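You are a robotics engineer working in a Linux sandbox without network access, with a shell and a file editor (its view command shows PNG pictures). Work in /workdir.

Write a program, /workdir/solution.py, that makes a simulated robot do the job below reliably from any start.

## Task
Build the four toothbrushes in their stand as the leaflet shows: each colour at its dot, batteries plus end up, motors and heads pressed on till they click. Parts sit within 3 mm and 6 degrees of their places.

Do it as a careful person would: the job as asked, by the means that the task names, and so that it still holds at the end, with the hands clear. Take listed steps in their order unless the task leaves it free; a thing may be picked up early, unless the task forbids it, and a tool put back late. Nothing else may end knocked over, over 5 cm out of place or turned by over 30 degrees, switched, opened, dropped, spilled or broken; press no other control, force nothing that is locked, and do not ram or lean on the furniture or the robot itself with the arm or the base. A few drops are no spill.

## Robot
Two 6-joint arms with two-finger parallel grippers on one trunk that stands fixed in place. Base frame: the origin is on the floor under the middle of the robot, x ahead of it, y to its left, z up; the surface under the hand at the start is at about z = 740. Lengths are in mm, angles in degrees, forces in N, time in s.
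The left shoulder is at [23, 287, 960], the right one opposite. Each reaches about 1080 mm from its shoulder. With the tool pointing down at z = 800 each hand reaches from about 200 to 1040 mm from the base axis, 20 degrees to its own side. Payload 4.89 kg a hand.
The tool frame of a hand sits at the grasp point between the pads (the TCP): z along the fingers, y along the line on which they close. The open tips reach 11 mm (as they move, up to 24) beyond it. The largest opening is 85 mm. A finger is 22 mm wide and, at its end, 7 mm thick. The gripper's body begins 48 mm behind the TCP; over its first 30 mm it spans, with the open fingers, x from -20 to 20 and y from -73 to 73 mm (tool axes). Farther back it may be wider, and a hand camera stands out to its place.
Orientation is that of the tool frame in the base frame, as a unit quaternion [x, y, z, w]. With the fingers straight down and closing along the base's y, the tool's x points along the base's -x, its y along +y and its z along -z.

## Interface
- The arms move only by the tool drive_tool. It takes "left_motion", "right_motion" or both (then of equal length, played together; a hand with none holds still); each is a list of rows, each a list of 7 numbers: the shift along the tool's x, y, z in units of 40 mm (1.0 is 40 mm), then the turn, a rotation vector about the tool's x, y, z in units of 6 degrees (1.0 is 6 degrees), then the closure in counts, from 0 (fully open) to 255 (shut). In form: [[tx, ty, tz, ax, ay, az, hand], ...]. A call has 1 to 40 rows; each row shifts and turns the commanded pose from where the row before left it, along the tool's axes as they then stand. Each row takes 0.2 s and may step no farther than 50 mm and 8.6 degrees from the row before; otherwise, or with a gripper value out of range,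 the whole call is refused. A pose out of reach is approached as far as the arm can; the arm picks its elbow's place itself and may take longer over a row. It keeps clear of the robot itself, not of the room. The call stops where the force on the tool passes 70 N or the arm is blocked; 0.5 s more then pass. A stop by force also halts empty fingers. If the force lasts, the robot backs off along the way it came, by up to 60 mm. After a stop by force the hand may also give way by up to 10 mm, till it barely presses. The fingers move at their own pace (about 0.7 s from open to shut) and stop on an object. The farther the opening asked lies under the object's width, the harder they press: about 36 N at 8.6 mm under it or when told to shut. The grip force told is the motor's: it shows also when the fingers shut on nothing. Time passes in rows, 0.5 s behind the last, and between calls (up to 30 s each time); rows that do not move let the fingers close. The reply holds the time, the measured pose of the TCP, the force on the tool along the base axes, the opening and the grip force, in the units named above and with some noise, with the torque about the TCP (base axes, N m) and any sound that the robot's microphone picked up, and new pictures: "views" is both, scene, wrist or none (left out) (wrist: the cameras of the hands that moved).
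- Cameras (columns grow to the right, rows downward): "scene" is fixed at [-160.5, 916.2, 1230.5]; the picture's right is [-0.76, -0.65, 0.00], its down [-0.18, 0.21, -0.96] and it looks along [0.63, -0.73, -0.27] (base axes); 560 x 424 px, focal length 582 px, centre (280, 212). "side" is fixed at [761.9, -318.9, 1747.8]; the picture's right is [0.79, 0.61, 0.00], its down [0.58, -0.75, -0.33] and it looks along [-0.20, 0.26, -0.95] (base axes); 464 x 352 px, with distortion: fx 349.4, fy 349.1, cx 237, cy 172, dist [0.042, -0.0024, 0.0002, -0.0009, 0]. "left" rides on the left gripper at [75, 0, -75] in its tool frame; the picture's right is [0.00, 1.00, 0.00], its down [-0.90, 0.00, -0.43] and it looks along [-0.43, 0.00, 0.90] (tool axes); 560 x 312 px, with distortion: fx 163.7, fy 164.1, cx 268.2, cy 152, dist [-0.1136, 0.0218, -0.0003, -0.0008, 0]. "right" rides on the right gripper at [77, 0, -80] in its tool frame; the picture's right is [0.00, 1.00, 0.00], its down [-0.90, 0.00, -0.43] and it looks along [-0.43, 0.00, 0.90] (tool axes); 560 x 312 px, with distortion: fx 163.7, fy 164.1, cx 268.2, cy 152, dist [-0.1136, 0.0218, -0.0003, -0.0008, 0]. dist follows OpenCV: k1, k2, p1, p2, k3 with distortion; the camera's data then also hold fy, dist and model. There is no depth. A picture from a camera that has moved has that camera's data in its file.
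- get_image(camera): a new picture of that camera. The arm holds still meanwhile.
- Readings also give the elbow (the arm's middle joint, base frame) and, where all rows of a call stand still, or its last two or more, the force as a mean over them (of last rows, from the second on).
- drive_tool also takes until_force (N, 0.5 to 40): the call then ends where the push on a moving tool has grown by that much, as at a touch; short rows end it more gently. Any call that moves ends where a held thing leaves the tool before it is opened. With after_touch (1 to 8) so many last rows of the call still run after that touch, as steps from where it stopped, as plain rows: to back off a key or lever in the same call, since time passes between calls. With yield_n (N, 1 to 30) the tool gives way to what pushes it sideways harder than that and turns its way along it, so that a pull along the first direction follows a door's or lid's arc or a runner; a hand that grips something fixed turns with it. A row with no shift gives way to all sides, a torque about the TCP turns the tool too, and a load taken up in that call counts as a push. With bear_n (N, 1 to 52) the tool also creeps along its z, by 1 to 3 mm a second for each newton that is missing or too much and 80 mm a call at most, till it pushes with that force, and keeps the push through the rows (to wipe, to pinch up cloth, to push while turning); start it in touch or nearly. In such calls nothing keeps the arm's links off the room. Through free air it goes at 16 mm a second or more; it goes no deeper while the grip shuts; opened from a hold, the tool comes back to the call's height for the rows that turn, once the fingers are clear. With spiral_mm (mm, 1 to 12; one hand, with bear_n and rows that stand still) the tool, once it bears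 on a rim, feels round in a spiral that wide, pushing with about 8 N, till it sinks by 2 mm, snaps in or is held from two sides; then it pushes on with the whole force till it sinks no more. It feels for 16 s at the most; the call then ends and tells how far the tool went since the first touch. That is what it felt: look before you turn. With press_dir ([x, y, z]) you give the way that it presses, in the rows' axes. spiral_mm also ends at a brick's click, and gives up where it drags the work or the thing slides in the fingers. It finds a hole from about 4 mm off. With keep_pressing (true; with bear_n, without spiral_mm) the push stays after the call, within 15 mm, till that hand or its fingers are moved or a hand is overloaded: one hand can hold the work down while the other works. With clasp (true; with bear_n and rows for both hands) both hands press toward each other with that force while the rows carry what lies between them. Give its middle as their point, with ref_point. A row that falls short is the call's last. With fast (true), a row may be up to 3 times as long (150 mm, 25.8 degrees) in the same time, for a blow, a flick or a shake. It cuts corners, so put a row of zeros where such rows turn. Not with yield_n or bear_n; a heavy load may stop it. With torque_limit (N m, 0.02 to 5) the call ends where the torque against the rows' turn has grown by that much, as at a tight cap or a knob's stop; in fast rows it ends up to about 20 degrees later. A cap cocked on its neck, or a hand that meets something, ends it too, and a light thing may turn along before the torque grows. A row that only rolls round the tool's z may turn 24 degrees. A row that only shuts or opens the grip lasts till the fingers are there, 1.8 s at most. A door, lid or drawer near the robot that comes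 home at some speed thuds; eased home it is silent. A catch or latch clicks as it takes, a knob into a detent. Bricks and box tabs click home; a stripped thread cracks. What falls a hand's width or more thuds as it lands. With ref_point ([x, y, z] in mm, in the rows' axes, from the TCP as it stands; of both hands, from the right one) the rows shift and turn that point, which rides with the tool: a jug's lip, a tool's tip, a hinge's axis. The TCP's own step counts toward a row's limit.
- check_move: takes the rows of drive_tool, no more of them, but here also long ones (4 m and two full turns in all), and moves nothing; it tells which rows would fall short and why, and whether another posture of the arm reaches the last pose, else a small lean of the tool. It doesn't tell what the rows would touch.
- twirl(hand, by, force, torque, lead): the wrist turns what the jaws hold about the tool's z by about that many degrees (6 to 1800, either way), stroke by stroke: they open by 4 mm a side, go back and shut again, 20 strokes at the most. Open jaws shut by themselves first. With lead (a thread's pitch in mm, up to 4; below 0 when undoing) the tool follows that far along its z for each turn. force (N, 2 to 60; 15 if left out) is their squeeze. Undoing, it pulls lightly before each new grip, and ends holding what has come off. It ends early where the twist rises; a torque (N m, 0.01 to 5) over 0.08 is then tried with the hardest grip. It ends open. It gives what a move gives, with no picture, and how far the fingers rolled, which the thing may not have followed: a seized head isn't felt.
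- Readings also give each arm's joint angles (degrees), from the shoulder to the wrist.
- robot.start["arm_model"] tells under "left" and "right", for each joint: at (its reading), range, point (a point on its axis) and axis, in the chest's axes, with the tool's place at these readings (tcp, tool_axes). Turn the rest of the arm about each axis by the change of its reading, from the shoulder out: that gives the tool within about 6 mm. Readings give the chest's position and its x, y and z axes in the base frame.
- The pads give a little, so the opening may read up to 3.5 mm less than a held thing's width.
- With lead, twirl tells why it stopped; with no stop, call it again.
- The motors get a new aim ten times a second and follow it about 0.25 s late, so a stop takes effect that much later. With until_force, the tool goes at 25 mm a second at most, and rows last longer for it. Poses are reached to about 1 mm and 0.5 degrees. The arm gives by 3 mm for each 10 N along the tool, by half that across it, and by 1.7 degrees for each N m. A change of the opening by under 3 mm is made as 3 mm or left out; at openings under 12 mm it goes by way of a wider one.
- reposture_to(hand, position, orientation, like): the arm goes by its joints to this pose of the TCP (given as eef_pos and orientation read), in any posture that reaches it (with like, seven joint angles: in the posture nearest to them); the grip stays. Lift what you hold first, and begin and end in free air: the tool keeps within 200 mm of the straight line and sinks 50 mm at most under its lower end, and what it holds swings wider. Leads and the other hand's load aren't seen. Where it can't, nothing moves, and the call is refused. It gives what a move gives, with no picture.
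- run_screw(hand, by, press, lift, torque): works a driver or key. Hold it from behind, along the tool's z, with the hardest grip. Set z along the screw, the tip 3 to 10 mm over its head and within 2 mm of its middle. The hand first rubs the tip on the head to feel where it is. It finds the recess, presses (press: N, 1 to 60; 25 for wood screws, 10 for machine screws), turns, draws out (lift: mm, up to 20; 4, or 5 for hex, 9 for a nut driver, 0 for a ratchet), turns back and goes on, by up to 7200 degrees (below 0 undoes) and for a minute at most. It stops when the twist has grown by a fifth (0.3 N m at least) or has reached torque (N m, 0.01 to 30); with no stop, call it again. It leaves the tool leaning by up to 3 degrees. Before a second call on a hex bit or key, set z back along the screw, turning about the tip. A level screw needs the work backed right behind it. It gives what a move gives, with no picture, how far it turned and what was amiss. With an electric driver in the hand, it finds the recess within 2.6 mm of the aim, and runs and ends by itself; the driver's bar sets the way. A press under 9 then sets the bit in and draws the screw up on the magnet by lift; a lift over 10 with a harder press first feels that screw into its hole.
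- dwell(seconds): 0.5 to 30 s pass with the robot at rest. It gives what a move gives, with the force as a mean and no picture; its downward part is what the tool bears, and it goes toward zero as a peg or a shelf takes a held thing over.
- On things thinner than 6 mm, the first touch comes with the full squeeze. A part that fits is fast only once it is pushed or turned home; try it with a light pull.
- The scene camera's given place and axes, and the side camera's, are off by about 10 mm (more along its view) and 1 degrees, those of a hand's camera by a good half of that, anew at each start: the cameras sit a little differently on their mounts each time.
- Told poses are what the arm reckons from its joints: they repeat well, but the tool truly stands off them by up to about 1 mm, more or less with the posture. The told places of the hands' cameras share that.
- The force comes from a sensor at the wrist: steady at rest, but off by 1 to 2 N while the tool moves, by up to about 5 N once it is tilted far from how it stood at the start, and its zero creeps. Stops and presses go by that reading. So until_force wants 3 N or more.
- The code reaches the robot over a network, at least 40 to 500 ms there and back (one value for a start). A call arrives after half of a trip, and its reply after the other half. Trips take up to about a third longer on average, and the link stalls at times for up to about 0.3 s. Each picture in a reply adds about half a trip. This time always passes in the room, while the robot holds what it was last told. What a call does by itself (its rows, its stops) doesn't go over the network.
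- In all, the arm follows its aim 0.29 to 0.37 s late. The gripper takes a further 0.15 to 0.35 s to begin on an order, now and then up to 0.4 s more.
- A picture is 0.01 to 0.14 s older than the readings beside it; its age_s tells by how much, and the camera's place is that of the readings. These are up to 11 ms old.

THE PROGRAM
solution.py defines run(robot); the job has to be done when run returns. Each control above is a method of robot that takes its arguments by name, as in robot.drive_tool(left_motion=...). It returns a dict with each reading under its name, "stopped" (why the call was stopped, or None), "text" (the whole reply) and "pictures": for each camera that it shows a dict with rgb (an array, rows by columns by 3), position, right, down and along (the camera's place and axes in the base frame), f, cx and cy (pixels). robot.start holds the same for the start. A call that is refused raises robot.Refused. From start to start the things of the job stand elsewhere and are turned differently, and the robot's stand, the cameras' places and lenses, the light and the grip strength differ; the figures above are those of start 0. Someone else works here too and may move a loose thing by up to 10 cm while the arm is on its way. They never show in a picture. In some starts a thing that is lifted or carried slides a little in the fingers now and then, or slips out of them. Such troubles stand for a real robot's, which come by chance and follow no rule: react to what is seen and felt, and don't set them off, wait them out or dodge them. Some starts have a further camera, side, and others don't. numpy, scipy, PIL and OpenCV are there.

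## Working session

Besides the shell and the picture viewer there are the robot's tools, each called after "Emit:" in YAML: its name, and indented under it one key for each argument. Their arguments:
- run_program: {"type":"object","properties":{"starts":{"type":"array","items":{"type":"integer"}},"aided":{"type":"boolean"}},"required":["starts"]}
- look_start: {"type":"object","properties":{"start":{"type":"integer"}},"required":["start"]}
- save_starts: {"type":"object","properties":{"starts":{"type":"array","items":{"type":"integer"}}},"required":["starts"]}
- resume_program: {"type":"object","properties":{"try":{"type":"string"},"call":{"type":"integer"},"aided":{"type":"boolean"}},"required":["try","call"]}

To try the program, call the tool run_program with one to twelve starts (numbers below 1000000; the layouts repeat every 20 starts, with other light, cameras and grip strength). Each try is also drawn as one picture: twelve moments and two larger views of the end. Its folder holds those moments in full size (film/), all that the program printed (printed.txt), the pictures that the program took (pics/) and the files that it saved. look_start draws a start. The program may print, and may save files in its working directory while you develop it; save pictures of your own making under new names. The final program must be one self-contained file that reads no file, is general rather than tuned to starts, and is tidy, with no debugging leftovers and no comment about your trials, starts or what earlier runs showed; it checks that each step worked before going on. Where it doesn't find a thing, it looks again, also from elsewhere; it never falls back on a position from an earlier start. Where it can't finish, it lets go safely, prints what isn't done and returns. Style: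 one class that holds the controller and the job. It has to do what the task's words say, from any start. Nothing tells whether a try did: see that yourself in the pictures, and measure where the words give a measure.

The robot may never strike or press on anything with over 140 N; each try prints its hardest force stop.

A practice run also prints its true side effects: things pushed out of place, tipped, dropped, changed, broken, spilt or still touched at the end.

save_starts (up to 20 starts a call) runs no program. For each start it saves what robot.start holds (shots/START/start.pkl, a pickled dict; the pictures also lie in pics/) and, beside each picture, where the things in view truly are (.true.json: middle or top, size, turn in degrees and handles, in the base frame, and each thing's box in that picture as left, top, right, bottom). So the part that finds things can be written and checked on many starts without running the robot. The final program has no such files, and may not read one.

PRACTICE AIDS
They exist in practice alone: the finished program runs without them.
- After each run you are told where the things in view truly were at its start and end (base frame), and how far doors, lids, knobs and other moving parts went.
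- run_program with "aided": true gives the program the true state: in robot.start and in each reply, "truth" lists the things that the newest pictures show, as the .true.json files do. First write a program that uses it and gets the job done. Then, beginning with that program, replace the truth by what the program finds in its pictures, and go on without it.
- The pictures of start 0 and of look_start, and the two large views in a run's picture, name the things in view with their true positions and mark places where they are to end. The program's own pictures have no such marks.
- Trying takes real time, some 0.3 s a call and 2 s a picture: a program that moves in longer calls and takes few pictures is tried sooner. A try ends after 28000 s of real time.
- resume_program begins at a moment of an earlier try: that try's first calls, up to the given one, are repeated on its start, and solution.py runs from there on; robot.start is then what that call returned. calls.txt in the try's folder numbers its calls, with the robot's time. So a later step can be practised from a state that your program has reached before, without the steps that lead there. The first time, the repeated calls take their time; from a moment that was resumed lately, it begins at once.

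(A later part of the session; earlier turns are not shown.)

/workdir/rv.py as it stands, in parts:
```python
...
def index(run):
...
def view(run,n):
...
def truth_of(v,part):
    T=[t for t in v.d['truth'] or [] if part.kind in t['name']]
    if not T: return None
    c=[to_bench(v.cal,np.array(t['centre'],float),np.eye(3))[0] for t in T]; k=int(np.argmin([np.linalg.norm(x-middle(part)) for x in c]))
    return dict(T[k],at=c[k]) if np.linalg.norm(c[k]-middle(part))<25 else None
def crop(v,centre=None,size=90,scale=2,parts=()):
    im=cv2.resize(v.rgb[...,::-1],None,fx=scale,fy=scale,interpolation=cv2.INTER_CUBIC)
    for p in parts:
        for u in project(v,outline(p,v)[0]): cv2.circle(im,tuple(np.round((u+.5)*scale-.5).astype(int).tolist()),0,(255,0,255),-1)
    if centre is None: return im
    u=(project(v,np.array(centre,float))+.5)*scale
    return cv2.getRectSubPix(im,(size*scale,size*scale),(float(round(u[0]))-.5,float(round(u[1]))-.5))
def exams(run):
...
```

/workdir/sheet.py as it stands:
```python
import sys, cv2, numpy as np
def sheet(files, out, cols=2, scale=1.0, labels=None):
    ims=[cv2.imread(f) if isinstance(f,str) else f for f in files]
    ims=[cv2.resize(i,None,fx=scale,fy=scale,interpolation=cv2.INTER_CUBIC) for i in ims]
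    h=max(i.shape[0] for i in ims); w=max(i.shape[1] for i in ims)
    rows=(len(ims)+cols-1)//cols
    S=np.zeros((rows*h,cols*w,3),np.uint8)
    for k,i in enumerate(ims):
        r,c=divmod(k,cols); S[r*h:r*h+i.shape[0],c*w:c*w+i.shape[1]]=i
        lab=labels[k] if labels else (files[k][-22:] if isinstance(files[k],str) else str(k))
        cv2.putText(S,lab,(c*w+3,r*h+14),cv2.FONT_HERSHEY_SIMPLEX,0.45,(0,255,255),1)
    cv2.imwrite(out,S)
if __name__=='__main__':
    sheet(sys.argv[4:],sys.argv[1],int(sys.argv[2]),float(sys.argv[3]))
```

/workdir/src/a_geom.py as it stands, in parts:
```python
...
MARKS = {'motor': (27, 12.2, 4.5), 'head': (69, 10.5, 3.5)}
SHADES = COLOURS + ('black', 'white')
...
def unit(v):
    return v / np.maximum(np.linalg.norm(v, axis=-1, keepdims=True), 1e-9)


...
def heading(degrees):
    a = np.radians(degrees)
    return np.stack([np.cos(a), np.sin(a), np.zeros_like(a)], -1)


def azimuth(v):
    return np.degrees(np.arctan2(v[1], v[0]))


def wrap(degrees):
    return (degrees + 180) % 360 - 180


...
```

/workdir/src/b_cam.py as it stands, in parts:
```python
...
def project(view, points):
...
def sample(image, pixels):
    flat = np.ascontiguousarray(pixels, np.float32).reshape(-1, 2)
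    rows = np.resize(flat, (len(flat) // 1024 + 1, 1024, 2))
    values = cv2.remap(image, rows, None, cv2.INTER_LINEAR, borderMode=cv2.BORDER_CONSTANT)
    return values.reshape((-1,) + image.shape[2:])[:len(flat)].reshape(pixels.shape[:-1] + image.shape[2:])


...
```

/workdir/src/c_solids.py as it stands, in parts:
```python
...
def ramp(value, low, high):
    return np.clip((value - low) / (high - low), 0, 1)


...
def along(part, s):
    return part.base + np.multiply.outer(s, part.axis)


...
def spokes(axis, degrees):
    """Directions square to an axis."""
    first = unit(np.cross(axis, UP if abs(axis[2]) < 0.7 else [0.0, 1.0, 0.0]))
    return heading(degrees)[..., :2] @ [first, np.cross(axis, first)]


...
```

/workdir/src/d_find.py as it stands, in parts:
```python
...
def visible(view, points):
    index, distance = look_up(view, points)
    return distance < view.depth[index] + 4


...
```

```bash
cd /workdir && sed -n 1,330p src/e_job.py
```

```text
# ---------------------------------------------------------------- the controller and the job

class Assembler:
    """Drives the two arms, one at a time, and builds the toothbrushes.

    A part is known by a key: its kind and the colour of its brush. A setback raises RuntimeError;
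    the part is then looked at anew and taken on from there.
    """

    def __init__(self, robot):
        self.robot, self.readings = robot, dict(robot.start)
        self.rng = np.random.default_rng(0)
        self.hands = [Record(name=name, side=side, opening=85.3, load=None, parked=False, rays=None, masks={})
                      for name, side in zip(HANDS, (1, -1))]
        for hand in self.hands:
            hand.aim = self.told(hand)
            hand.model = make_arm(robot.start['arm_model'][hand.name], np.array(robot.start['chest position']))
            self.set_calibration(hand, np.r_[np.zeros(6), 660, 0, TABLE_IN_BASE - TABLE[4], 0])
        self.leaflet, self.holes = None, {}
        self.parts, self.last_seen, self.phantoms, self.done = {}, {}, [], set()
        self.clicked, self.whim = False, 0.0

    # ------------------------------------------------------------ moving

    def set_calibration(self, hand, calibration):
        hand.calibration = calibration
        hand.arm = Record(**{**vars(hand.model), 'base': to_bench(calibration, hand.model.base, np.eye(3))[0]})

    def told(self, hand):
        return (np.array(self.readings[f'{hand.name}_eef_pos'], float),
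                Rotation.from_quat(self.readings[f'{hand.name}_orientation']).as_matrix())

    def pose(self, hand):
        return to_bench(hand.calibration, *self.told(hand))

    def aim(self, hand):
        return to_bench(hand.calibration, *hand.aim)

    def held(self, hand):
        return moved(hand.load, *self.pose(hand))

    def holds(self, hand, kind):
        return abs(self.readings[f'{hand.name}_grip_width'] - KINDS[kind].width) < 2.6

    def send(self, hand, steps, **options):
        """One call of rows, given without the closure. Returns why it was stopped."""
        closure = round(np.interp(hand.opening, *OPENINGS))
        rows = [[float(value) for value in step] + [closure] for step in steps]
        try:
            reply = self.robot.drive_tool(**{f'{hand.name}_motion': rows}, **options)
        except self.robot.Refused as refusal:
            raise RuntimeError(f'a move was refused: {refusal}')
        self.readings.update(reply)
        self.clicked |= any(sound in str(reply.get('heard')) for sound in ('snap', 'click'))
        if hand.load and not self.holds(hand, hand.load.kind):
            hand.aim = self.told(hand)
            raise RuntimeError(f'the {hand.load.kind} left the fingers')
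        return reply['stopped']

    def drive(self, hand, poses, **options):
        """Pass through poses that lie a row apart. Returns whether the move ended at a touch."""
        for first in range(0, len(poses), 40):
            start, steps = hand.aim, []
            for pose in poses[first:first + 40]:
                place, axes = to_base(hand.calibration, *pose)
                steps.append(np.r_[(place - hand.aim[0]) @ hand.aim[1] / 40, turn_between(hand.aim[1], axes) / 6])
                hand.aim = place, axes
            stopped = self.send(hand, steps, **options)
            if stopped and 'as much as was asked' in stopped:
                way = unit(hand.aim[0] - start[0])
                hand.aim = start[0] + (self.told(hand)[0] - start[0]) @ way * way, hand.aim[1]
                return True
            if stopped:
                hand.aim = self.told(hand)
                raise RuntimeError(f'the {hand.name} arm was {stopped}')
        return False

    def slide(self, hand, place, axes=None, step=40.0, **options):
        start = self.aim(hand)
        return self.drive(hand, rows_between(start, (place, start[1] if axes is None else axes), step), **options)

    def on_aim(self, hand):
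        """Whether a free hand stands where it was sent; if not, the aim is taken from where it stands."""
        place, axes = self.told(hand)
        if np.linalg.norm(place - hand.aim[0]) < 2 and np.linalg.norm(turn_between(axes, hand.aim[1])) < 1.2:
            return True
        hand.aim = place, axes
        return False

    def grip(self, hand, opening):
        hand.opening = opening
        self.send(hand, np.zeros((1, 6)))

    def bear(self, hand, force, rows=5, **options):
        self.send(hand, np.zeros((rows, 6)), bear_n=force, **options)
        hand.aim = self.told(hand)

    def rise(self, hand, height):
        """Draw the hand upwards, in the plane of its fingers."""
        place, axes = self.aim(hand)
        self.slide(hand, place + height * way_out(axes), step=15)
        self.on_aim(hand)

    def skyline(self, points):
        """The heights that a travelling hand keeps above."""
        heights = np.full(len(points), float(FLOOR))
        for part in self.parts.values():
            top = along(part, np.array([0, SHAPES[part.kind].length]))[:, 2].max() + 10
            if top > FLOOR:
                near = np.linalg.norm(points[:, :2] - middle(part)[:2], axis=1) < 32
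                heights[near] = np.maximum(heights[near], top)
        if self.leaflet is not None:
            foot, axes = leaflet_frame(self.leaflet)
            depth, across = (points - foot) @ heading(self.leaflet[2]) + 25, (points - foot) @ axes[:, 1]
            sheet = foot[2] + np.minimum(depth / np.tan(np.radians(LEAFLET_LEAN)), LEAFLET_HEIGHT * axes[2, 2] + 20)
            heights = np.where(np.abs(across) < LEAFLET_WIDTH / 2 + 25, np.maximum(heights, sheet), heights)
        return heights

    def hover(self, hand, place, axes, load=None):
        """The lowest place at or over this one at which the hand may travel; None out of reach."""
        points = np.vstack([gripper_points(24, 14), gripper_points(85, 14)] + ([skin(load)] if load else []))
        points = place + points @ axes.T
        for _ in range(2):
            place = place + max((self.skyline(points) - points[:, 2]).max(), 0) * UP
            stance = posture(hand.arm, place, axes[:, 2])
            if stance is None or abs(spin_of(stance, axes)) > hand.arm.spin:
                return None
            points = (stance.balls[:, None] + stance.radius * np.vstack([np.eye(3), -np.eye(3)])).reshape(-1, 3)
        return place

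    def route(self, hand, stations):
        """Poses that lead through stations over everything in the way, or None. The wrist never wraps round."""
        stances = [posture(hand.arm, place, axes[:, 2]) for place, axes in stations]
        if not all(stances):
            return None
        spins = [np.clip(spin_of(stance, axes), 1 - hand.arm.spin, hand.arm.spin - 1)
                 for stance, (_, axes) in zip(stances, stations)]
        poses = []
        for (start, first), (end, last), spin, to_spin in zip(stations, stations[1:], spins, spins[1:]):
            degrees = np.hypot(angle_between(first[:, 2], last[:, 2]), to_spin - spin)
            for t in np.linspace(0, 1, int(np.linalg.norm(end - start) / 80 + degrees / 7.5) + 3):
                place, fingers = start + t * (end - start), swing(first[:, 2], last[:, 2], t) @ first[:, 2]
                stance = posture(hand.arm, place, fingers)
                axes = stance and tool_axes(fingers, turn(fingers, spin + t * (to_spin - spin)) @ stance.across)
                place = stance and self.hover(hand, place, axes, hand.load)
                if place is None:
                    return None
                poses.append((place, axes))
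        heights = ndimage.maximum_filter1d([place[2] for place, _ in poses], 3)
        heights = np.minimum(np.maximum.accumulate(heights), np.maximum.accumulate(heights[::-1])[::-1])
        return [(np.r_[place[:2], height], axes) for (place, axes), height in zip(poses, heights)]

    def travel(self, hand, place, axes, opening=None):
        """Go up, across and down to the lowest safe place over a pose, once the other hand is out of the way."""
        for other in self.hands:
            if other is not hand and not other.parked:
                self.park(other)
        hand.parked = False
        self.cruise(hand, place, axes, opening)

    def cruise(self, hand, place, axes, opening):
        for _ in range(3):
            start, end = self.aim(hand), (self.hover(hand, place, axes, hand.load), axes)
            if end[0] is None:
                break
            front = [(np.array([-130, np.clip(p[1], -250, 250), 150]), attitude()) for p, _ in (start, end)]
            routes = (self.route(hand, [start, *via, end]) for via in ([], front[1:], front[:1], front))
            poses = next(filter(None, routes), None)
            if poses is None:
                break
            if poses[0][0][2] > start[0][2] + 5:
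                self.slide(hand, poses[0][0])
            hand.opening = opening or hand.opening
            poses = [self.aim(hand), *poses[1:], end, end]
            self.drive(hand, [row for a, b in zip(poses, poses[1:]) for row in rows_between(a, b, 48)])
            if self.on_aim(hand):
                return
        raise RuntimeError(f'the {hand.name} arm finds no way there')

    def park(self, hand):
        self.cruise(hand, *to_bench(hand.calibration, np.multiply(PARKING, (1, hand.side, 1)), attitude()), None)
        hand.parked = True

    # ------------------------------------------------------------ looking

    def shoot(self, hand):
        view = make_view(self.robot.get_image(camera=hand.name)['pictures'][hand.name])
        view.hand, view.tool, view.opening = hand, self.told(hand), round(self.readings[f'{hand.name}_grip_width'])
        return view

    def read(self, view):
        hand = view.hand
        place_view(view, hand.calibration)
        if hand.rays is None:
            hand.rays = pixel_rays(view)
        if view.opening not in hand.masks:
            hand.masks[view.opening] = gripper_mask(view, *to_bench(hand.calibration, *view.tool), view.opening)
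        read_view(view, hand.rays, hand.masks[view.opening], hand.grey, self.leaflet)
        return view

    def calibrate(self, hand):
        """Find the stand, and work out from its dots how the hand's camera sits on its mount."""
        for place in LOOKOUTS:
            self.travel(hand, *to_bench(hand.calibration, np.multiply(place, (1, hand.side, 1)), attitude()), 85.3)
            dots = find_dots(self.shoot(hand))
            if dots is None:
                continue
            self.set_calibration(hand, np.r_[np.zeros(6), dots.mean(0) - DOTS.mean(0), 0])
            views, sightings = [], []
            for yaw, pitch, roll, distance in DOT_LOOKS:
                axes = attitude(hand.side * yaw, pitch, hand.side * roll)
                place = DOTS.mean(0) - axes @ (CAMERA + distance * np.array([-0.26, 0, 0.97]))
                place[2] = max(place[2], 125)
                if self.hover(hand, place, axes) is not None:
                    self.travel(hand, place, axes)
                    views.append(self.shoot(hand))
                    dots = find_dots(views[-1])
                    pixels = [] if dots is None else [dot_centre(views[-1], dot) for dot in dots]
                    sightings += [(views[-1], k, pixel) for k, pixel in enumerate(pixels) if pixel is not None]
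            if len(sightings) >= 12:
                calibration, miss = adjust(sightings, hand.calibration)
                if miss < 0.5:
                    self.set_calibration(hand, calibration)
                    return views
        raise RuntimeError('the stand is not to be seen')

    def sweep(self, hand, scatter):
        """Pictures of a hand's half of the table."""
        views = []
        for x, y, yaw in SURVEY + scatter * self.rng.uniform(-1, 1, (len(SURVEY), 3)):
            axes = attitude(hand.side * yaw)
            place = np.array([x, hand.side * y, 225]) - axes @ CAMERA
            if self.hover(hand, place, axes) is not None:
                self.travel(hand, place, axes, 85.3)
                views.append(self.shoot(hand))
        return views

    def get_bearings(self):
        """Calibrate both hands, and find the leaflet, the colours of the dots and the parts."""
        close, wide = [], []
        for hand in self.hands:
            near, far = self.calibrate(hand), self.sweep(hand, 0)
            for view in near + far:
                place_view(view, hand.calibration)
            self.set_calibration(hand, adjust(dot_sightings(near + far), hand.calibration)[0])
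            hand.grey = board_colour(near)
            close, wide = close + near, wide + far
        self.leaflet = find_leaflet([self.read(view) for view in wide if view.p[0] > 40 and abs(view.p[1]) < 300],
                                    self.rng)[0]
        self.holes = dict(zip(dot_colours([self.read(view) for view in close]), HOLES))
        self.pick_out(list(product(SEARCH_ORDER, COLOURS)), [self.read(view) for view in wide], AREA)

    def around(self, key):
        return [part for other, part in self.parts.items() if other != key]

    def pick_out(self, keys, views, area):
        """Look for these parts in an area of the views."""
        views = behind(views, self.around(None))
        for key in sorted(keys, key=lambda key: SEARCH_ORDER.index(key[0])):
            part = find_part(key[0], 'black' if key[0] == 'battery' else key[1], views, area, self.leaflet, self.rng)
            if part:
                self.parts[key], views = part, behind(views, [part])
                self.last_seen.pop(key, None)

    def lose(self, key, place):
        self.parts.pop(key, None)
        self.last_seen[key] = place

    def review(self, views, centre, skip=None):
        """Check the loose parts round a place against new views, and find those again that have gone."""
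        gone = []
        for key, part in list(self.parts.items()):
            if key != skip and key not in self.done and np.linalg.norm(middle(part) - centre) < 180:
                masked = behind(views, self.around(key))
                if likeness(part, masked, 0.45) is not None:
                    fitted = refine(part, masked)
                    if is_there(fitted, masked):
                        self.parts[key] = fitted
                    else:
                        self.lose(key, middle(part))
                        gone.append(key)
        self.pick_out(gone, views, square(centre, 200))

    def look(self, hand, points, earlier, key=None, wanted=None, height=0):
        """A slanting picture of points, from a side that earlier views lack, or from the side that is wanted."""
        centre, now = points.mean(0), self.aim(hand)
        near = [part for part in self.around(key) if np.linalg.norm(middle(part) - centre) < 170]
        options = []
        for yaw, back in product(range(0, 360, 15), (0, 45, 100)):
            axes = attitude(yaw, -30 + height / 4)
            place = self.hover(hand, np.r_[centre[:2], FLOOR + height] - back * heading(yaw), axes)
            if place is not None:
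                eye = place + axes @ CAMERA
                apart = min([abs(wrap(azimuth(view.p - centre) - yaw - 180)) for view in earlier], default=180)
                merit = min(apart / 75, len(earlier)) + 2 * in_sight(eye, points, near)
                merit -= np.linalg.norm(eye - centre) / 150 + np.linalg.norm(turn_between(now[1], axes)) / 500
                merit += self.whim * self.rng.normal() - (0 if wanted is None else 3 * heading(yaw) @ wanted)
                options.append((merit, place, axes))
        if not options:
            raise RuntimeError(f'the {hand.name} arm cannot look there')
        self.travel(hand, *max(options, key=lambda option: option[0])[1:], 85.3)
        return self.read(self.shoot(hand))

    def nearest_hand(self, *places):
        """The hand that has to stretch least for all of these places."""
        return min(self.hands, key=lambda hand: max(np.linalg.norm(place - hand.arm.base) for place in places)
                   + 100 * self.whim * self.rng.normal() + 40 * hand.parked)

    def search_near(self, key):
        """Look round the place where a part was last."""
        centre = np.r_[self.last_seen.pop(key)[:2], 15]
        hand, views = self.nearest_hand(centre), []
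        for _ in range(3):
            views.append(self.look(hand, centre[None], views, height=50))
        self.review(views, centre)
        self.pick_out([key], views, square(centre, 200))

    def search_all(self, key):
        """Look over the whole table for all loose parts, passing over what has only looked like one before."""
        hands = sorted(self.hands, key=lambda hand: hand.parked)
        views = [self.read(view) for hand in hands for view in self.sweep(hand, 25)]
        self.parts = {other: part for other, part in self.parts.items() if other in self.done}
        loose = [other for other in product(KINDS, COLOURS) if other not in self.done]
        self.pick_out(sorted(loose, key=lambda other: other != key), behind(views, self.phantoms), AREA)
        self.last_seen, self.phantoms = {}, self.phantoms if key in self.parts else []

    def examine(self, key, hand):
        """Look closely at a part, till its pose, a barrel's open end, a motor's button or the bristles are known."""
```

```bash
cd /workdir && sed -n 331,700p src/e_job.py; cat dev.py; cat rv.py; cat t1.py
```

```text
        part, views, wanted = self.parts[key], [], None
        while len(views) < 4:
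            views.append(self.look(hand, along(part, np.linspace(5, 45, 5)), views, key, wanted))
            if len(views) > 1:
                found, wanted = locate(part, behind(views, self.around(key)), self.rng, key in self.done)
                if found is None:
                    self.lose(key, middle(part))
                    self.done.discard(key)
                    self.phantoms.append(part)
                    raise RuntimeError(f'the {key[1]} {key[0]} is not where it was')
                part = self.parts[key] = found
                if wanted is None:
                    break
        self.review(views, middle(part), key)
        return views

    # ------------------------------------------------------------ planning

    def obstacles(self, key):
        return np.vstack([skin(part) for part in self.around(key)] + [FAR])

    def clearance(self, hand, place, axes, openings, obstacles, load=None):
        """The least gap between the hand or its arm and anything else; -inf out of reach."""
        stance = posture(hand.arm, place, axes[:, 2])
        if stance is None or abs(spin_of(stance, axes)) > hand.arm.spin:
            return -np.inf
        near = (obstacles[np.linalg.norm(obstacles - place, axis=1) < 230] - place) @ axes
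        gaps = [(stance.balls[:, 2] - ground(stance.balls, 'wide')).min() - stance.radius - 25,
                leaflet_gap(self.leaflet, stance.balls).min() - stance.radius - 15,
                cdist(stance.balls, obstacles[::5]).min() - stance.radius - 15]
        for opening in openings:
            shell = gripper_points(round(opening), 8)
            points = place + shell @ axes.T
            room = np.minimum(points[:, 2] - ground(points, 'close') + 1.5, leaflet_gap(self.leaflet, points) - 2)
            gaps.append((room + 0.05 * np.minimum(shell[:, 2], 0)).min())
            if min(gaps) < -2:
                return min(gaps)
            gaps.append((gripper_gap(near, opening) + 0.03 * np.minimum(near[:, 2], 0)).min(initial=99))
        return min(gaps) if self.hover(hand, place, axes, load) is not None else -np.inf

    def choose(self, key, grasps, onward, best):
        """A better plan than the best so far, among grasps that onward(hand, load) has a goal for."""
        part, obstacles, width = self.parts[key], self.obstacles(key), KINDS[key[0]].width
        options = [(merit - 0.6 * hand.parked - cost + self.whim * self.rng.normal(), hand, place, axes, opening)
                   for merit, place, axes in grasps for hand in self.hands
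                   for opening, cost in ((width + 16, 0), (width + 7, 0.5))]
        for merit, hand, place, axes, opening in sorted(options, key=lambda option: -option[0]):
            if merit <= best.merit:
                break
            gap = self.clearance(hand, place, axes, (opening, width), obstacles)
            if gap > -1.5:
                merit -= self.strain(hand, place, axes, gap)
                goal = merit > best.merit and onward(hand, in_grip(part, place, axes))
                if goal and merit - goal.cost > best.merit:
                    best = Record(merit=merit - goal.cost, hand=hand, place=place, axes=axes, opening=opening, goal=goal)
        return best

    def strain(self, hand, place, axes, gap):
        """What speaks against a pose: a narrow gap, a stretched arm, a twisted wrist."""
        stance = posture(hand.arm, place, axes[:, 2])
        narrow = 0.12 * max(7 - gap, 0) + 0.8 * max(2.5 - gap, 0)
        return narrow + 8 * max(stance.stretch - 0.9, 0) + (spin_of(stance, axes) / 200) ** 2

    def seat(self, key):
        """Where a part's foot is to end: in its hole, or in line with the part under it."""
        kind, colour = key
        under = self.parts.get(('motor' if kind == 'head' else 'barrel', colour))
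        spot = self.holes[colour] if kind == 'barrel' else along(under, SHAPES[under.kind].length)
        return np.r_[spot[:2], KINDS[kind].seat]

    def seating(self, key, hand, load, obstacles):
        """How a hand can put its load into its place, with the button or the bristles to the front."""
        yaws, seat = (0, -30, 30, -60, 60, -90, 90), self.seat(key)
        if load.facing is not None:
            yaws = [azimuth(FRONT) - azimuth(upright_pose(load, seat, 0)[1] @ load.facing)]
        goals = []
        for yaw in yaws:
            pose = upright_pose(load, seat, yaw)
            gap = self.clearance(hand, *pose, [KINDS[load.kind].width + 8], obstacles, load)
            if gap > 1:
                goals.append(Record(yaw=yaw, cost=self.strain(hand, *pose, gap)))
                if gap > 7:
                    break
        return min(goals, key=lambda goal: goal.cost, default=None)

    def landings(self, key, near):
        """Flat spots that both arms reach, the roomy and near ones first."""
        grid = plane_grid(np.arange(-160, 90, 20), np.arange(-300, 301, 20), 0).reshape(-1, 3).astype(float)
        grid = grid[ground(grid[:, None] + 25 * heading(np.arange(0, 360, 45)), 'close').any(1) == 0]
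        things = np.vstack([self.obstacles(key)[::7], *self.last_seen.values()])
        room = cdist(grid[:, :2], things[:, :2]).min(1)
        cost = np.linalg.norm(grid - [-130, 0, 0], axis=1) / 100 + np.linalg.norm(grid - near, axis=1) / 200
        cost += np.maximum(90 - room, 0) / 20 + self.whim * self.rng.normal(size=len(grid))
        return [spot for spot, space in zip(grid[np.argsort(cost)], room[np.argsort(cost)]) if space > 35]

    def setting_down(self, hand, load, upright, spots, obstacles):
        """How a hand can stand its load on one of the spots, or lay it there so that it can be stood up next."""
        rest, opening = upright_pose if upright else lying_pose, KINDS[load.kind].width + 12
        place, axes = rest(load, np.zeros(3), 0)
        if axes[2, 2] > -0.35 or (place + gripper_points(round(opening), 8) @ axes.T)[:, 2].min() < 1:
            return None
        for (rank, spot), yaw in product(enumerate(spots[:30]), (0, -30, 30, -60, 60, -90, 90, -120, 120, -150, 150, 180)):
            pose = rest(load, spot, yaw)
            gap = self.clearance(hand, *pose, [opening], obstacles, load)
            if gap > 2.4 and cdist(skin(moved(load, *pose))[::3], obstacles[::3]).min() > 15:
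                if upright or self.can_erect(moved(load, *pose), obstacles):
                    return Record(upright=upright, spot=spot, yaw=yaw, cost=rank / 30)
        return None

    def can_erect(self, part, obstacles):
        """Whether a lying part can be taken in the way that suits standing it up best."""
        grasps = [grasp for grasp in side_grasps(part, ERECTING[:1]) if grasp[0] == 0]
        return any(self.clearance(hand, place, axes, [KINDS[part.kind].width + 16], obstacles) > 2.4
                   for _, place, axes in grasps for hand in self.hands)

    def plan(self, key, fit):
        """The next move of a part: into its place if it is to be fitted, else stood up, else laid elsewhere."""
        part, obstacles = self.parts[key], self.obstacles(key)
        plan = Record(merit=-12, goal=None)
        if fit and tilt(part) < 1 and (part.facing is not None or part.kind in ('barrel', 'battery')):
            others = np.vstack([skin(other) for (_, colour), other in self.parts.items() if colour != key[1]] + [FAR])
            plan = self.choose(key, top_grasps(part), lambda hand, load: self.seating(key, hand, load, others), plan)
            if plan.goal:
                return plan
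        spots = self.landings(key, middle(part))
        erecting = [*(top_grasps(part) if tilt(part) < 50 else []), *side_grasps(part, ERECTING)]
        laying = [(merit - 2.5, place, axes) for merit, place, axes in side_grasps(part, LAYING)]
        for grasps, upright in ((erecting, True), (laying, False)):
            plan = self.choose(key, grasps, lambda hand, load: self.setting_down(hand, load, upright, spots, obstacles),
                               plan)
        return plan

    # ------------------------------------------------------------ handling

    def pick(self, key, plan, views):
        """Take a part, after a last look from just over it."""
        hand, part, out = plan.hand, self.parts[key], way_out(plan.axes)
        self.travel(hand, plan.place + 45 * out, plan.axes, plan.opening)
        if self.slide(hand, plan.place + 45 * out, step=5, until_force=5):
            raise RuntimeError('something is in the way of the fingers')
        view = behind([self.read(self.shoot(hand))], self.around(key))
        if has_moved(part, view):
            raise RuntimeError(f'the {key[1]} {key[0]} has moved')
        bias = self.aim(hand)[0] - self.pose(hand)[0]
        if self.slide(hand, plan.place + 0.7 * bias, step=4, until_force=4):
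            if (self.pose(hand)[0] - plan.place) @ out > 2:
                raise RuntimeError('something is in the way of the fingers')
        self.grip(hand, 0)
        if not self.holds(hand, key[0]):
            self.grip(hand, plan.opening)
            raise RuntimeError(f'the fingers missed the {key[1]} {key[0]}')
        hand.key, hand.load = key, in_grip(self.parts.pop(key), *self.pose(hand))
        self.rise(hand, 25)

    def check_load(self, hand):
        """See how the part sits in the fingers. Returns whether it has slid."""
        view = behind([self.read(self.shoot(hand))], self.around(None))[0]
        place, axes = self.pose(hand)
        part = slid(self.held(hand), view, axes, self.rng)
        if part:
            hand.load = relative(part, place, axes)
        return part is not None

    def let_go(self, hand, margin):
        """Open the fingers by a margin and draw them clear of the part."""
        part, hand.load = self.held(hand), None
        self.parts[hand.key] = part
        self.grip(hand, KINDS[part.kind].width + margin)
        self.rise(hand, 45)

    def put_down(self, hand, goal):
        """Set the load down on the board, by touch."""
        rest = upright_pose if goal.upright else lying_pose
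        self.travel(hand, *rest(hand.load, goal.spot, goal.yaw))
        if self.check_load(hand):
            goal = self.way_down(hand, goal.upright)
            rest = upright_pose if goal.upright else lying_pose
            self.travel(hand, *rest(hand.load, goal.spot, goal.yaw))
        place, axes = rest(hand.load, goal.spot, goal.yaw)
        if not self.slide(hand, place + 8 * UP, step=5, until_force=4):
            self.slide(hand, place - 8 * UP, step=1.6, until_force=3)
        if self.pose(hand)[0][2] > place[2] + 13:
            raise RuntimeError('the spot is not free')
        self.let_go(hand, 12)

    def way_down(self, hand, upright=True):
        spots, obstacles = self.landings(None, self.pose(hand)[0]), self.obstacles(None)
        goal = (self.setting_down(hand, hand.load, upright, spots, obstacles)
                or self.setting_down(hand, hand.load, not upright, spots, obstacles))
        if goal is None:
            raise RuntimeError('there is no room to set the part down')
        return goal

    def steer(self, hand, foot, yaw):
        """Lower the load's foot to a point, making up for how the arm has stood off its aim."""
        bias = moved(hand.load, *self.aim(hand)).base - self.held(hand).base
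        self.slide(hand, *upright_pose(hand.load, foot + bias * [0.85, 0.85, 0], yaw), step=10)

    def enter(self, hand, seat, yaw):
        """Lower the load into its mouth, feeling for it where it meets the rim. Returns whether it is in."""
        mouth = KINDS[hand.load.kind].mouth
        for height in (22, 15, 9, 4):
            self.steer(hand, np.r_[seat[:2], mouth + height], yaw)
        self.slide(hand, self.aim(hand)[0] - 10 * UP, step=1.4, until_force=4)
        if self.held(hand).base[2] > mouth - 3:
            self.bear(hand, 7, 3, spiral_mm=4)
            self.bear(hand, 3)
            self.slide(hand, *upright_pose(hand.load, self.held(hand).base, yaw))
        return self.held(hand).base[2] < mouth - 3

    def insert(self, hand, goal):
        """Put the load into its place; press a motor or a head on till it clicks."""
        key, seat, self.clicked = hand.key, self.seat(hand.key), False
        for _ in range(2):
            self.travel(hand, *upright_pose(hand.load, np.r_[seat[:2], KINDS[key[0]].mouth + 30], goal.yaw))
            self.check_load(hand)
            if self.enter(hand, seat, goal.yaw):
                break
            self.rise(hand, 15)
        else:
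            raise RuntimeError(f'the {key[1]} {key[0]} does not go in')
        if key[0] in ('motor', 'head'):
            for force in (10, 17, 24, 31, 38, 45, 52, 52):
                if not self.clicked:
                    self.bear(hand, force)
            self.bear(hand, 3)
            home = self.clicked
        else:
            depth = self.held(hand).base[2] - seat[2] + (4 if key[0] == 'barrel' else 0)
            self.slide(hand, self.aim(hand)[0] - depth * UP, step=2.5, until_force=6)
            if self.held(hand).base[2] > seat[2] + 2:
                self.bear(hand, 15, 10)
                self.bear(hand, 3)
            home = self.held(hand).base[2] < seat[2] + 6
        if not home:
            raise RuntimeError(f'the {key[1]} {key[0]} does not go home')
        self.let_go(hand, 8)
        self.done.add(key)
        if key[0] == 'battery':
            del self.parts[key]

    def recover(self):
        """After a setback: draw the hands clear, and set down what they still hold."""
        for hand, _ in product(self.hands, range(3)):
            try:
                if hand.load and not self.holds(hand, hand.load.kind):
                    self.lose(hand.key, middle(self.held(hand)))
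                    hand.load = None
                if self.pose(hand)[0][2] < FLOOR or hand.load:
                    self.rise(hand, 40)
                if hand.load:
                    self.put_down(hand, self.way_down(hand))
            except RuntimeError as setback:
                print(f'Setback: {setback}.')

    # ------------------------------------------------------------ the job

    def move(self, key, fit):
        """Examine a part and make its next move. Returns whether there was one."""
        part = self.parts[key]
        hand = self.nearest_hand(middle(part), *([self.seat(key)] if fit and tilt(part) < 10 else []))
        views = self.examine(key, hand)
        plan = self.plan(key, fit)
        if plan.goal is None:
            return False
        self.pick(key, plan, views)
        if hasattr(plan.goal, 'spot'):
            self.put_down(plan.hand, plan.goal)
        else:
            self.insert(plan.hand, plan.goal)
            self.examine(key if key in self.parts else ('barrel', key[1]), plan.hand)
        return True

    def advance(self, key, crowded):
        """Bring a part one move nearer to its place; where it is crowded in, move a neighbour aside."""
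        for lost in list(self.last_seen):
            if lost in self.last_seen:
                self.search_near(lost)
        if key not in self.parts:
            self.search_all(key)
        if key not in self.parts:
            raise RuntimeError(f'the {key[1]} {key[0]} is not to be found')
        if self.move(key, True):
            return
        gaps = {other: cdist(skin(part), skin(self.parts[key])).min()
                for other, part in self.parts.items() if other != key and other not in self.done}
        neighbours = [other for other in sorted(gaps, key=gaps.get) if gaps[other] < 70]
        if not (crowded and any(self.move(other, False) for other in neighbours if other in self.parts)):
            raise RuntimeError(f'the {key[1]} {key[0]} cannot be taken as it lies')

    def ease(self, key):
        if key not in self.parts:
            return -13
        return 0 if tilt(self.parts[key]) < 1 else self.plan(key, True).merit

    def do_step(self, kind, colours):
        """Fit the parts of one kind. A part that meets a setback waits for the others."""
        setbacks, moves, colour, failed = dict.fromkeys(colours, 0), dict.fromkeys(colours, 0), None, False
        while True:
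            left = [colour for colour in colours if (kind, colour) not in self.done and moves[colour] < 14]
            if not left:
                return
            if colour not in left or (kind, colour) not in self.parts or tilt(self.parts[kind, colour]) > 1 or failed:
                colour = max(left, key=lambda colour: self.ease((kind, colour)) - 2 * setbacks[colour])
            moves[colour] += 1
            self.whim = 0.15 * min(max(setbacks[colour] - 1, 0), 3)
            try:
                self.advance((kind, colour), setbacks[colour] > 1)
                failed = False
            except RuntimeError as setback:
                print(f'Setback: {setback}.')
                setbacks[colour], failed = setbacks[colour] + 1, True
                self.recover()

    def run(self):
        try:
            self.get_bearings()
            colours = COLOURS
            for kind in KINDS:
                self.do_step(kind, colours)
                colours = [colour for colour in colours if (kind, colour) in self.done]
        except RuntimeError as setback:
            print(f'Stopped: {setback}.')
        for hand in self.hands:
            self.park(hand)
        missing = [f'{colour} {kind}' for kind, colour in product(KINDS, COLOURS) if (kind, colour) not in self.done]
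        print(f'Not fitted: {", ".join(missing)}.' if missing else 'All four toothbrushes are built.')


def run(robot):
    Assembler(robot).run()


# ================================================================ dev only
import time as _time, pickle as _pickle, traceback as _tb, base64 as _b64, zlib as _zlib, resource as _res
_T0 = _time.time()
_S = Record(calls=0, pics=0, truth=None, log=None, A=None, depth=0)
def _log(*a):
    if _S.log is None: _S.log = open('log.txt', 'w')
    print(f'[{_S.calls} t{_S.A.readings.get("clock", 0):.0f} r{_time.time() - _T0:.0f}]', *a, file=_S.log, flush=True)
def _v(v, d=1): return '(' + ','.join(f'{x:.{d}f}' for x in np.ravel(v)) + ')'
def _k(key): return f'{key[0]}/{key[1]}' if key else '-'
def _p(p):
    if p is None: return 'None'
    return f'{p.kind[:3]}:{p.colour[:1]} m{_v(middle(p))} t{tilt(p):.1f}' + (f' a{azimuth(p.axis):.0f}' if tilt(p) > 1 else '') + (f' f{azimuth(p.facing):.1f}' if p.facing is not None else '')
def _true(p, hand):
    if not _S.truth or p is None: return ''
    T = [t for t in _S.truth if p.kind in t['name']]
    if not T: return ' T-'
    c = [to_bench(hand.calibration, np.array(t['centre'], float), np.eye(3))[0] for t in T]
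    k = int(np.argmin([np.linalg.norm(x - middle(p)) for x in c]))
    return f' | true d{_v(c[k] - middle(p))} t{T[k].get("tilt")} yaw{T[k].get("yaw", T[k].get("turn"))}'
class _Robot:
    def __init__(s, r): s.r = r; s.start = r.start; s.Refused = r.Refused
    def __getattr__(s, n):
        def call(**k):
            rep = getattr(s.r, n)(**k); _S.calls += 1
            if n == 'get_image': _S.pics += 1; _S.truth = rep.get('truth')
            if rep.get('heard') or (rep.get('stopped') and 'as was asked' not in rep['stopped']): _log('  !!', rep.get('heard'), rep.get('stopped'))
            return rep
        return call
def _wrap(name, before=None, after=None):
    f = getattr(Assembler, name)
    def g(self, *a, **k):
        if before: before(self, *a, **k)
        r = f(self, *a, **k)
        if after: after(self, r, *a, **k)
        return r
    setattr(Assembler, name, g)
def _state(A, key, crowded):
    d = {k: v for k, v in vars(A).items() if k != 'robot'}
    d['readings'] = {k: v for k, v in A.readings.items() if k not in ('pictures', 'truth', 'text')}
    d['hands'] = [{k: v for k, v in vars(h).items() if k not in ('rays', 'masks')} for h in A.hands]
    _pickle.dump(d, open(f'state_{_S.calls}.pkl', 'wb'))
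    _log('== advance', _k(key))
def _keep(A, view, *a, **k):
    h = view.hand
    view.n = _S.calls
    if KEEP:
        d = dict(n=_S.calls, hand=h.name, told=view.told, focal=view.focal, centre=view.centre, dist=view.dist, tool=view.tool, opening=view.opening, cal=h.calibration, grey=getattr(h, 'grey', None),
                 leaflet=A.leaflet, parts=dict(A.parts), load=h.load, truth=_S.truth, why=_tb.extract_stack()[-3].name, png=cv2.imencode('.png', view.rgb)[1].tobytes() if KEEP > 1 else None)
        _pickle.dump(d, open('views.pkl', 'ab'))
def _hs(A, h):
    R = A.readings
    return f'F{_v(R[h.name + "_wrist_force"])} w{R[h.name + "_grip_width"]}' + (f' foot{_v(A.held(h).base, 2)} t{tilt(A.held(h)):.1f}' if h.load else f' tcp{_v(A.pose(h)[0])}')
def _plan(A, P, key, fit):
    if _tb.extract_stack()[-3].name == 'ease': return
    if P.goal is None: return _log(' plan none')
    p = A.parts[key]
    _log(f' plan {P.hand.name} m{P.merit:.1f} slant{angle_between(P.axes[:, 2], -p.axis):.0f} roll{np.degrees(np.arcsin(P.axes[2, 1])):.0f} down{angle_between(P.axes[:, 2], -UP):.0f} open{P.opening:.0f} gap{A.clearance(P.hand, P.place, P.axes, (P.opening, KINDS[p.kind].width), A.obstacles(key)):.1f}',
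         {k: (_v(v, 0) if isinstance(v, np.ndarray) else v if isinstance(v, bool) else round(float(v), 1)) for k, v in vars(P.goal).items()})
_wrap('advance', _state)
_wrap('shoot', None, _keep)
_wrap('get_bearings', None, lambda A, r: (_log('cal', [_v(h.calibration) for h in A.hands], 'leaflet', _v(A.leaflet), list(A.holes)), [_log('  ', _k(k), _p(p)) for k, p in A.parts.items()]))
_wrap('examine', None, lambda A, r, key, h: _log(' examined', _k(key), h.name, [v.n for v in r], _p(A.parts.get(key)), _true(A.parts.get(key), h)))
_wrap('plan', None, _plan)
_wrap('lose', lambda A, key, place: _log(' LOSE', _k(key), _v(place), _tb.extract_stack()[-3].name))
_wrap('pick_out', None, lambda A, r, keys, *a: 0 < len(keys) < 16 and _log(' pick_out', [(_k(k), _p(A.parts.get(k))) for k in keys]))
_wrap('search_all', lambda A, key: _log(' search_all', _k(key)))
_wrap('grip', None, lambda A, r, h, o: _log('  grip', round(o), _hs(A, h)))
_wrap('bear', None, lambda A, r, h, n, *a, **k: _log('  bear', n, k or '', _hs(A, h)))
_wrap('steer', None, lambda A, r, h, foot, yaw: _log('  steer', _v(A.held(h).base - foot, 2)))
_wrap('slide', None, lambda A, r, h, *a, **k: 'until_force' in k and _log('  guarded', r, _hs(A, h)))
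_wrap('check_load', None, lambda A, r, h: _log('  load', r, _p(A.held(h)), _true(A.held(h), h)))
_wrap('recover', lambda A: _log(' SETBACK', __import__('sys').exc_info()[1]))
_wrap('on_aim', None, lambda A, r, h: r or _log('  off aim', _hs(A, h)))
_has_moved, _locate = has_moved, locate
def has_moved(part, views):
    f, met = fit_edges(part, views, (2, 2, 0.5), (1, 1, 1)); l = likeness(part, views)
    _log(f'  last look d{_v(middle(f) - middle(part))} met{met:.2f} like{-9 if l is None else l:.2f}', _true(part, views[0].hand))
    return _has_moved(part, views)
def locate(guess, views, rng, fitted):
    p, w = _locate(guess, views, rng, fitted)
    q = p or refine(guess, views); l = likeness(q, views)
    _log(f'  locate {p is not None} d{_v(middle(q) - middle(guess))} met{fit_edges(q, views, spans=(1.5,))[1]:.2f} like{-9 if l is None else l:.2f}', (bore_contrast(q, views), bore_contrast(turned_over(q), views)) if q.kind == 'barrel' else '', '' if w is None else 'more')
    return p, w
def run(robot):
    try:
        if STATE:
            A = _S.A = Assembler.__new__(Assembler); vars(A).update(_pickle.loads(_zlib.decompress(_b64.b64decode(STATE))))
            A.hands = [Record(**h, rays=None, masks={}) for h in A.hands]; A.robot = _Robot(robot); A.get_bearings = lambda: None; _S.calls = CALLS
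        else:
            A = _S.A = Assembler(_Robot(robot))
        A.run()
    except Exception:
        print(_tb.format_exc()[-900:]); _log(_tb.format_exc())
    for k, p in A.parts.items(): _log('end', _k(k), _p(p))
    print(f'calls {_S.calls} pics {_S.pics} sim {A.readings["clock"]:.0f} real {_time.time() - _T0:.0f} cpu {_time.process_time():.0f} mem {_res.getrusage(0).ru_maxrss // 1024}')
# views of a dev run
import time,glob,sys,pickle
exec(''.join(open(f).read() for f in sorted(glob.glob('/workdir/src/[a-e]_*.py'))))
from sheet import sheet
_cache={}
def index(run):
    run=glob.glob(f'/workdir/runs/*{run}')[-1] if not run.startswith('/') else run
    if run not in _cache:
        f=open(run+'/views.pkl','rb'); D={}
        while True:
            try: d=pickle.load(f)
            except EOFError: break
            d['run']=run; D[d['n']]=d
        fs=sorted((f for f in glob.glob(run+'/pics/*.png') if not f.split('/')[-1].startswith('000_')),key=lambda f:int(f.split('/')[-1].split('_')[0]))[-len(D):]
        for d,f in zip(D.values(),fs): d['file']=f; assert d['hand'] in f
        _cache[run]=D
    return _cache[run]
_m={}
def view(run,n):
    D=index(run); d=D[n]
    bgr=cv2.imdecode(np.frombuffer(d['png'],np.uint8),1) if d['png'] else cv2.imread(d['file'])
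    last=[x for x in D.values() if x['hand']==d['hand']][-1]
    v=Record(rgb=np.ascontiguousarray(bgr[...,::-1]),told=d['told'],focal=d['focal'],centre=d['centre'],dist=d['dist'],d=d,n=n,opening=d['opening'])
    place_view(v,last['cal']); v.tool=to_bench(last['cal'],*d['tool']); k=(d['run'],d['hand'])
    if k not in _m: _m[k]=pixel_rays(v)
    if k+(d['opening'],) not in _m: _m[k+(d['opening'],)]=gripper_mask(v,*v.tool,d['opening'])
    read_view(v,_m[k],_m[k+(d['opening'],)],last['grey'],list(D.values())[-1]['leaflet']); v.cal=last['cal']
    return v
def truth_of(v,part):
    T=[t for t in v.d['truth'] or [] if part.kind in t['name']]
    if not T: return None
    c=[to_bench(v.cal,np.array(t['centre'],float),np.eye(3))[0] for t in T]; k=int(np.argmin([np.linalg.norm(x-middle(part)) for x in c]))
    return dict(T[k],at=c[k]) if np.linalg.norm(c[k]-middle(part))<25 else None
def crop(v,centre=None,size=90,scale=2,parts=()):
    im=cv2.resize(v.rgb[...,::-1],None,fx=scale,fy=scale,interpolation=cv2.INTER_CUBIC)
    for p in parts:
        for u in project(v,outline(p,v)[0]): cv2.circle(im,tuple(np.round((u+.5)*scale-.5).astype(int).tolist()),0,(255,0,255),-1)
    if centre is None: return im
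    u=(project(v,np.array(centre,float))+.5)*scale
    return cv2.getRectSubPix(im,(size*scale,size*scale),(float(round(u[0]))-.5,float(round(u[1]))-.5))
def exams(run):
    import re
    D=index(run); out=[]
    for l in open(list(D.values())[0]['run']+'/log.txt'):
        m=re.search(r'examined (\w+)/(\w+) (\w+) \[([\d, ]+)\] \S+ m\(([-\d.,]+)\) t([\d.]+)(?: a(-?\d+))?',l)
        if m:
            t=np.radians(float(m[6])); ax=np.sin(t)*heading(float(m[7] or 0))+np.cos(t)*UP; mid=np.array(eval(m[5]))
            out.append(Record(key=(m[1],m[2]),ns=eval('['+m[4]+']'),part=make_part(m[1],'black' if m[1]=='battery' else m[2],mid-ax*SHAPES[m[1]].length/2,ax),line=l))
    return out
from rv import *
f=lambda x:'-' if x is None else f'{x:.2f}'
RUNS=('013_start200','013_start201','013_start206','013_start210')
for run in RUNS:
  s=run[-3:]; st=[]
  for e in exams(run):
    if e.key[0]!='barrel': continue
    V=[view(run,n) for n in e.ns]; t=truth_of(V[0],e.part)
    a,b=bore_contrast(e.part,V),bore_contrast(turned_over(e.part),V)
    if t['tilt']>5: s+=f" {e.key[1][0]}{e.ns[0]}:t{t['tilt']} {f(a)}/{f(b)}"
    else: st.append(a or b)
  print(s,'standing',np.min(st).round(2))
for kind in ('head','motor'):
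 for run in RUNS:
  s=kind+run[-3:]
  for e in exams(run):
    if e.key[0]!=kind or tilt(e.part)>5: continue
    V=[view(run,n) for n in e.ns]; t=truth_of(V[0],e.part); w=mark_way(e.part,V)
    if t is None: continue
    rel=min(abs(wrap(t['yaw']-90-azimuth(v.p-e.part.base))) for v in V)
    s+=f" {e.key[1][0]}{e.ns[0]}@{rel:.0f}:"+('None' if w is None else f"{wrap(azimuth(w)-t['yaw']+90):.1f}")
  print(s)
```

```bash
cd /workdir && cat sheet.py ed.py build.py && cat > t2.py <<'EOF'
from rv import *
ims=[]
for run,ns in (('013_start201',(361,452,475,498,543,566,613)),('013_start210',(424,446,492,538))):
    ex=exams(run)
    for n in ns:
        e=[e for e in ex if n in e.ns][0]
        V=[view(run,k) for k in e.ns]; t=truth_of(V[0],e.part)
        rel=[wrap(t['yaw']-90-azimuth(v.p-e.part.base)) for v in V]
        k=int(np.argmin(np.abs(rel))); v=V[k]
        im=crop(v,along(e.part,30),50,4)
        sh=Record(**{**vars(v),'rgb':np.repeat((v.shades[...,SHADES.index(e.part.colour)].astype(int)+100).astype(np.uint8)[...,None],3,2)})
        im2=crop(sh,along(e.part,30),50,4)
        w=heading(t['yaw']-90.); u=project(v,along(e.part,27)+12.2*w)-project(v,along(e.part,30))
        for i in (im,im2): cv2.circle(i,tuple(np.round(u*4+100).astype(int).tolist()),2,(255,0,255),-1)
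        cv2.putText(im,f'{v.n} {rel[k]:.0f}',(2,12),0,.45,(0,0,255))
        ims.append(np.vstack([im,im2]))
ims.append(0*ims[0])
cv2.imwrite('tmp.png',np.vstack([np.hstack(ims[:6]),np.hstack(ims[6:])]))
EOF
python3 t2.py
```

```text
import sys, cv2, numpy as np
def sheet(files, out, cols=2, scale=1.0, labels=None):
    ims=[cv2.imread(f) if isinstance(f,str) else f for f in files]
    ims=[cv2.resize(i,None,fx=scale,fy=scale,interpolation=cv2.INTER_CUBIC) for i in ims]
    h=max(i.shape[0] for i in ims); w=max(i.shape[1] for i in ims)
    rows=(len(ims)+cols-1)//cols
    S=np.zeros((rows*h,cols*w,3),np.uint8)
    for k,i in enumerate(ims):
        r,c=divmod(k,cols); S[r*h:r*h+i.shape[0],c*w:c*w+i.shape[1]]=i
        lab=labels[k] if labels else (files[k][-22:] if isinstance(files[k],str) else str(k))
        cv2.putText(S,lab,(c*w+3,r*h+14),cv2.FONT_HERSHEY_SIMPLEX,0.45,(0,255,255),1)
    cv2.imwrite(out,S)
if __name__=='__main__':
    sheet(sys.argv[4:],sys.argv[1],int(sys.argv[2]),float(sys.argv[3]))
class F:
    def __init__(s,p): s.p='/workdir/'+p; s.s=open(s.p).read()
    def rep(s,a,b,n=1):
        assert s.s.count(a)==n,(s.s.count(a),a); s.s=s.s.replace(a,b); s.save(); return s
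    def span(s,a,b,new):
        assert s.s.count(a)==1,(s.s.count(a),a); i=s.s.index(a); j=s.s.index(b,i); s.s=s.s[:i]+new+s.s[j:]; s.save(); return s
    def save(s): open(s.p,'w').write(s.s)
# python3 build.py final | dev [keep] [statefile]
import glob,sys,base64,zlib,re
s=''.join(open(f).read() for f in sorted(glob.glob('/workdir/src/[a-e]_*.py')))
if sys.argv[1]=='dev':
    keep=int(sys.argv[2]) if len(sys.argv)>2 else 1
    st=sys.argv[3] if len(sys.argv)>3 else None
    s+=f"\nKEEP={keep}\nSTATE={base64.b64encode(zlib.compress(open(st,'rb').read())) if st else None!r}\nCALLS={int(re.findall(r'state_([0-9]+)',st)[0]) if st else 0}\n"+open('/workdir/dev.py').read()
compile(s,'s','exec'); open('/workdir/solution.py','w').write(s); print(s.count('\n'),'lines')
```

View /workdir/tmp.png

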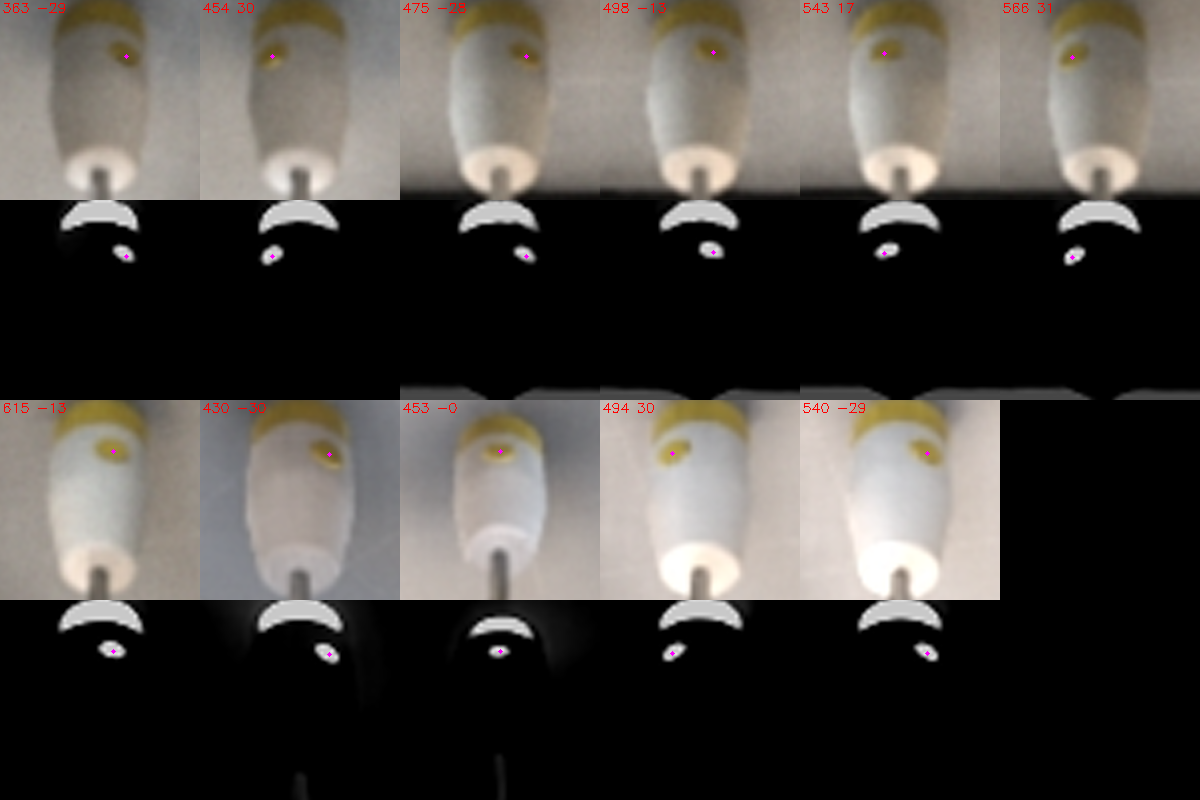

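```bash
cd /workdir && cat > t3.py <<'EOF'
from rv import *
def prof(part,views):
    height, radius, size = MARKS[part.kind]
    angles = np.arange(0, 360, 3)
    ways = spokes(part.axis, angles)
    patch = along(part, height + np.linspace(-0.8, 0.8, 9) * size)[:, None] + radius * ways
    total, count = 0, 0
    for view in views:
        weight = visible(view, patch) * ramp(np.sum(unit(view.p - patch) * ways, -1), 0.15, 0.7) ** 2
        shade = sample(view.shades[..., SHADES.index(part.colour)].astype(np.float32), project(view, patch))
        total, count = total + weight * ramp(shade, -50, 100), count + weight
    strength = (total / (count + 0.02))
    smooth = ndimage.uniform_filter1d(strength.mean(0), 13, mode='wrap'); k=smooth.argmax()
    return smooth.max().round(2), count[:,k].mean().round(2), strength[:,k].round(1), np.sort(smooth)[::-1][30].round(2)
for run,ns in (('013_start201',(361,452,475,498)),('013_start210',(424,446,492,538))):
    ex=exams(run)
    for n in ns:
        e=[e for e in ex if n in e.ns][0]
        V=[view(run,k) for k in e.ns]
        print(n,*prof(e.part,V), e.part.base.round(1))
EOF
python3 t3.py
```

```text
361 0.22 0.54 [0.2 0.5 0.7 0.8 0.7 0.4 0.  0.  0. ] 0.0 [-118.3   -0.6    0. ]
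452 0.22 0.73 [0.  0.4 0.7 0.8 0.8 0.7 0.5 0.  0. ] 0.0 [-120.1   -0.5    0. ]
475 0.18 0.73 [0.  0.4 0.7 0.8 0.7 0.3 0.  0.  0. ] 0.0 [-119.4    1.1    0. ]
498 0.29 0.67 [0.2 0.6 1.  1.  0.9 0.8 0.2 0.  0. ] -0.0 [-119.5    0.2    0. ]
424 0.28 0.55 [0.1 0.4 0.7 0.9 0.9 0.8 0.5 0.1 0. ] 0.0 [-119.7    0.3    0. ]
446 0.25 0.89 [0.  0.1 0.7 0.9 1.  0.9 0.6 0.3 0. ] 0.0 [-121.1   -1.3    0. ]
492 0.26 0.51 [0.  0.2 0.6 1.  1.  1.  0.7 0.  0. ] 0.0 [-119.5    0.9    0. ]
538 0.23 0.62 [0.  0.4 0.7 0.9 0.9 0.8 0.3 0.  0. ] -0.0 [-119.8    1.3    0. ]
```

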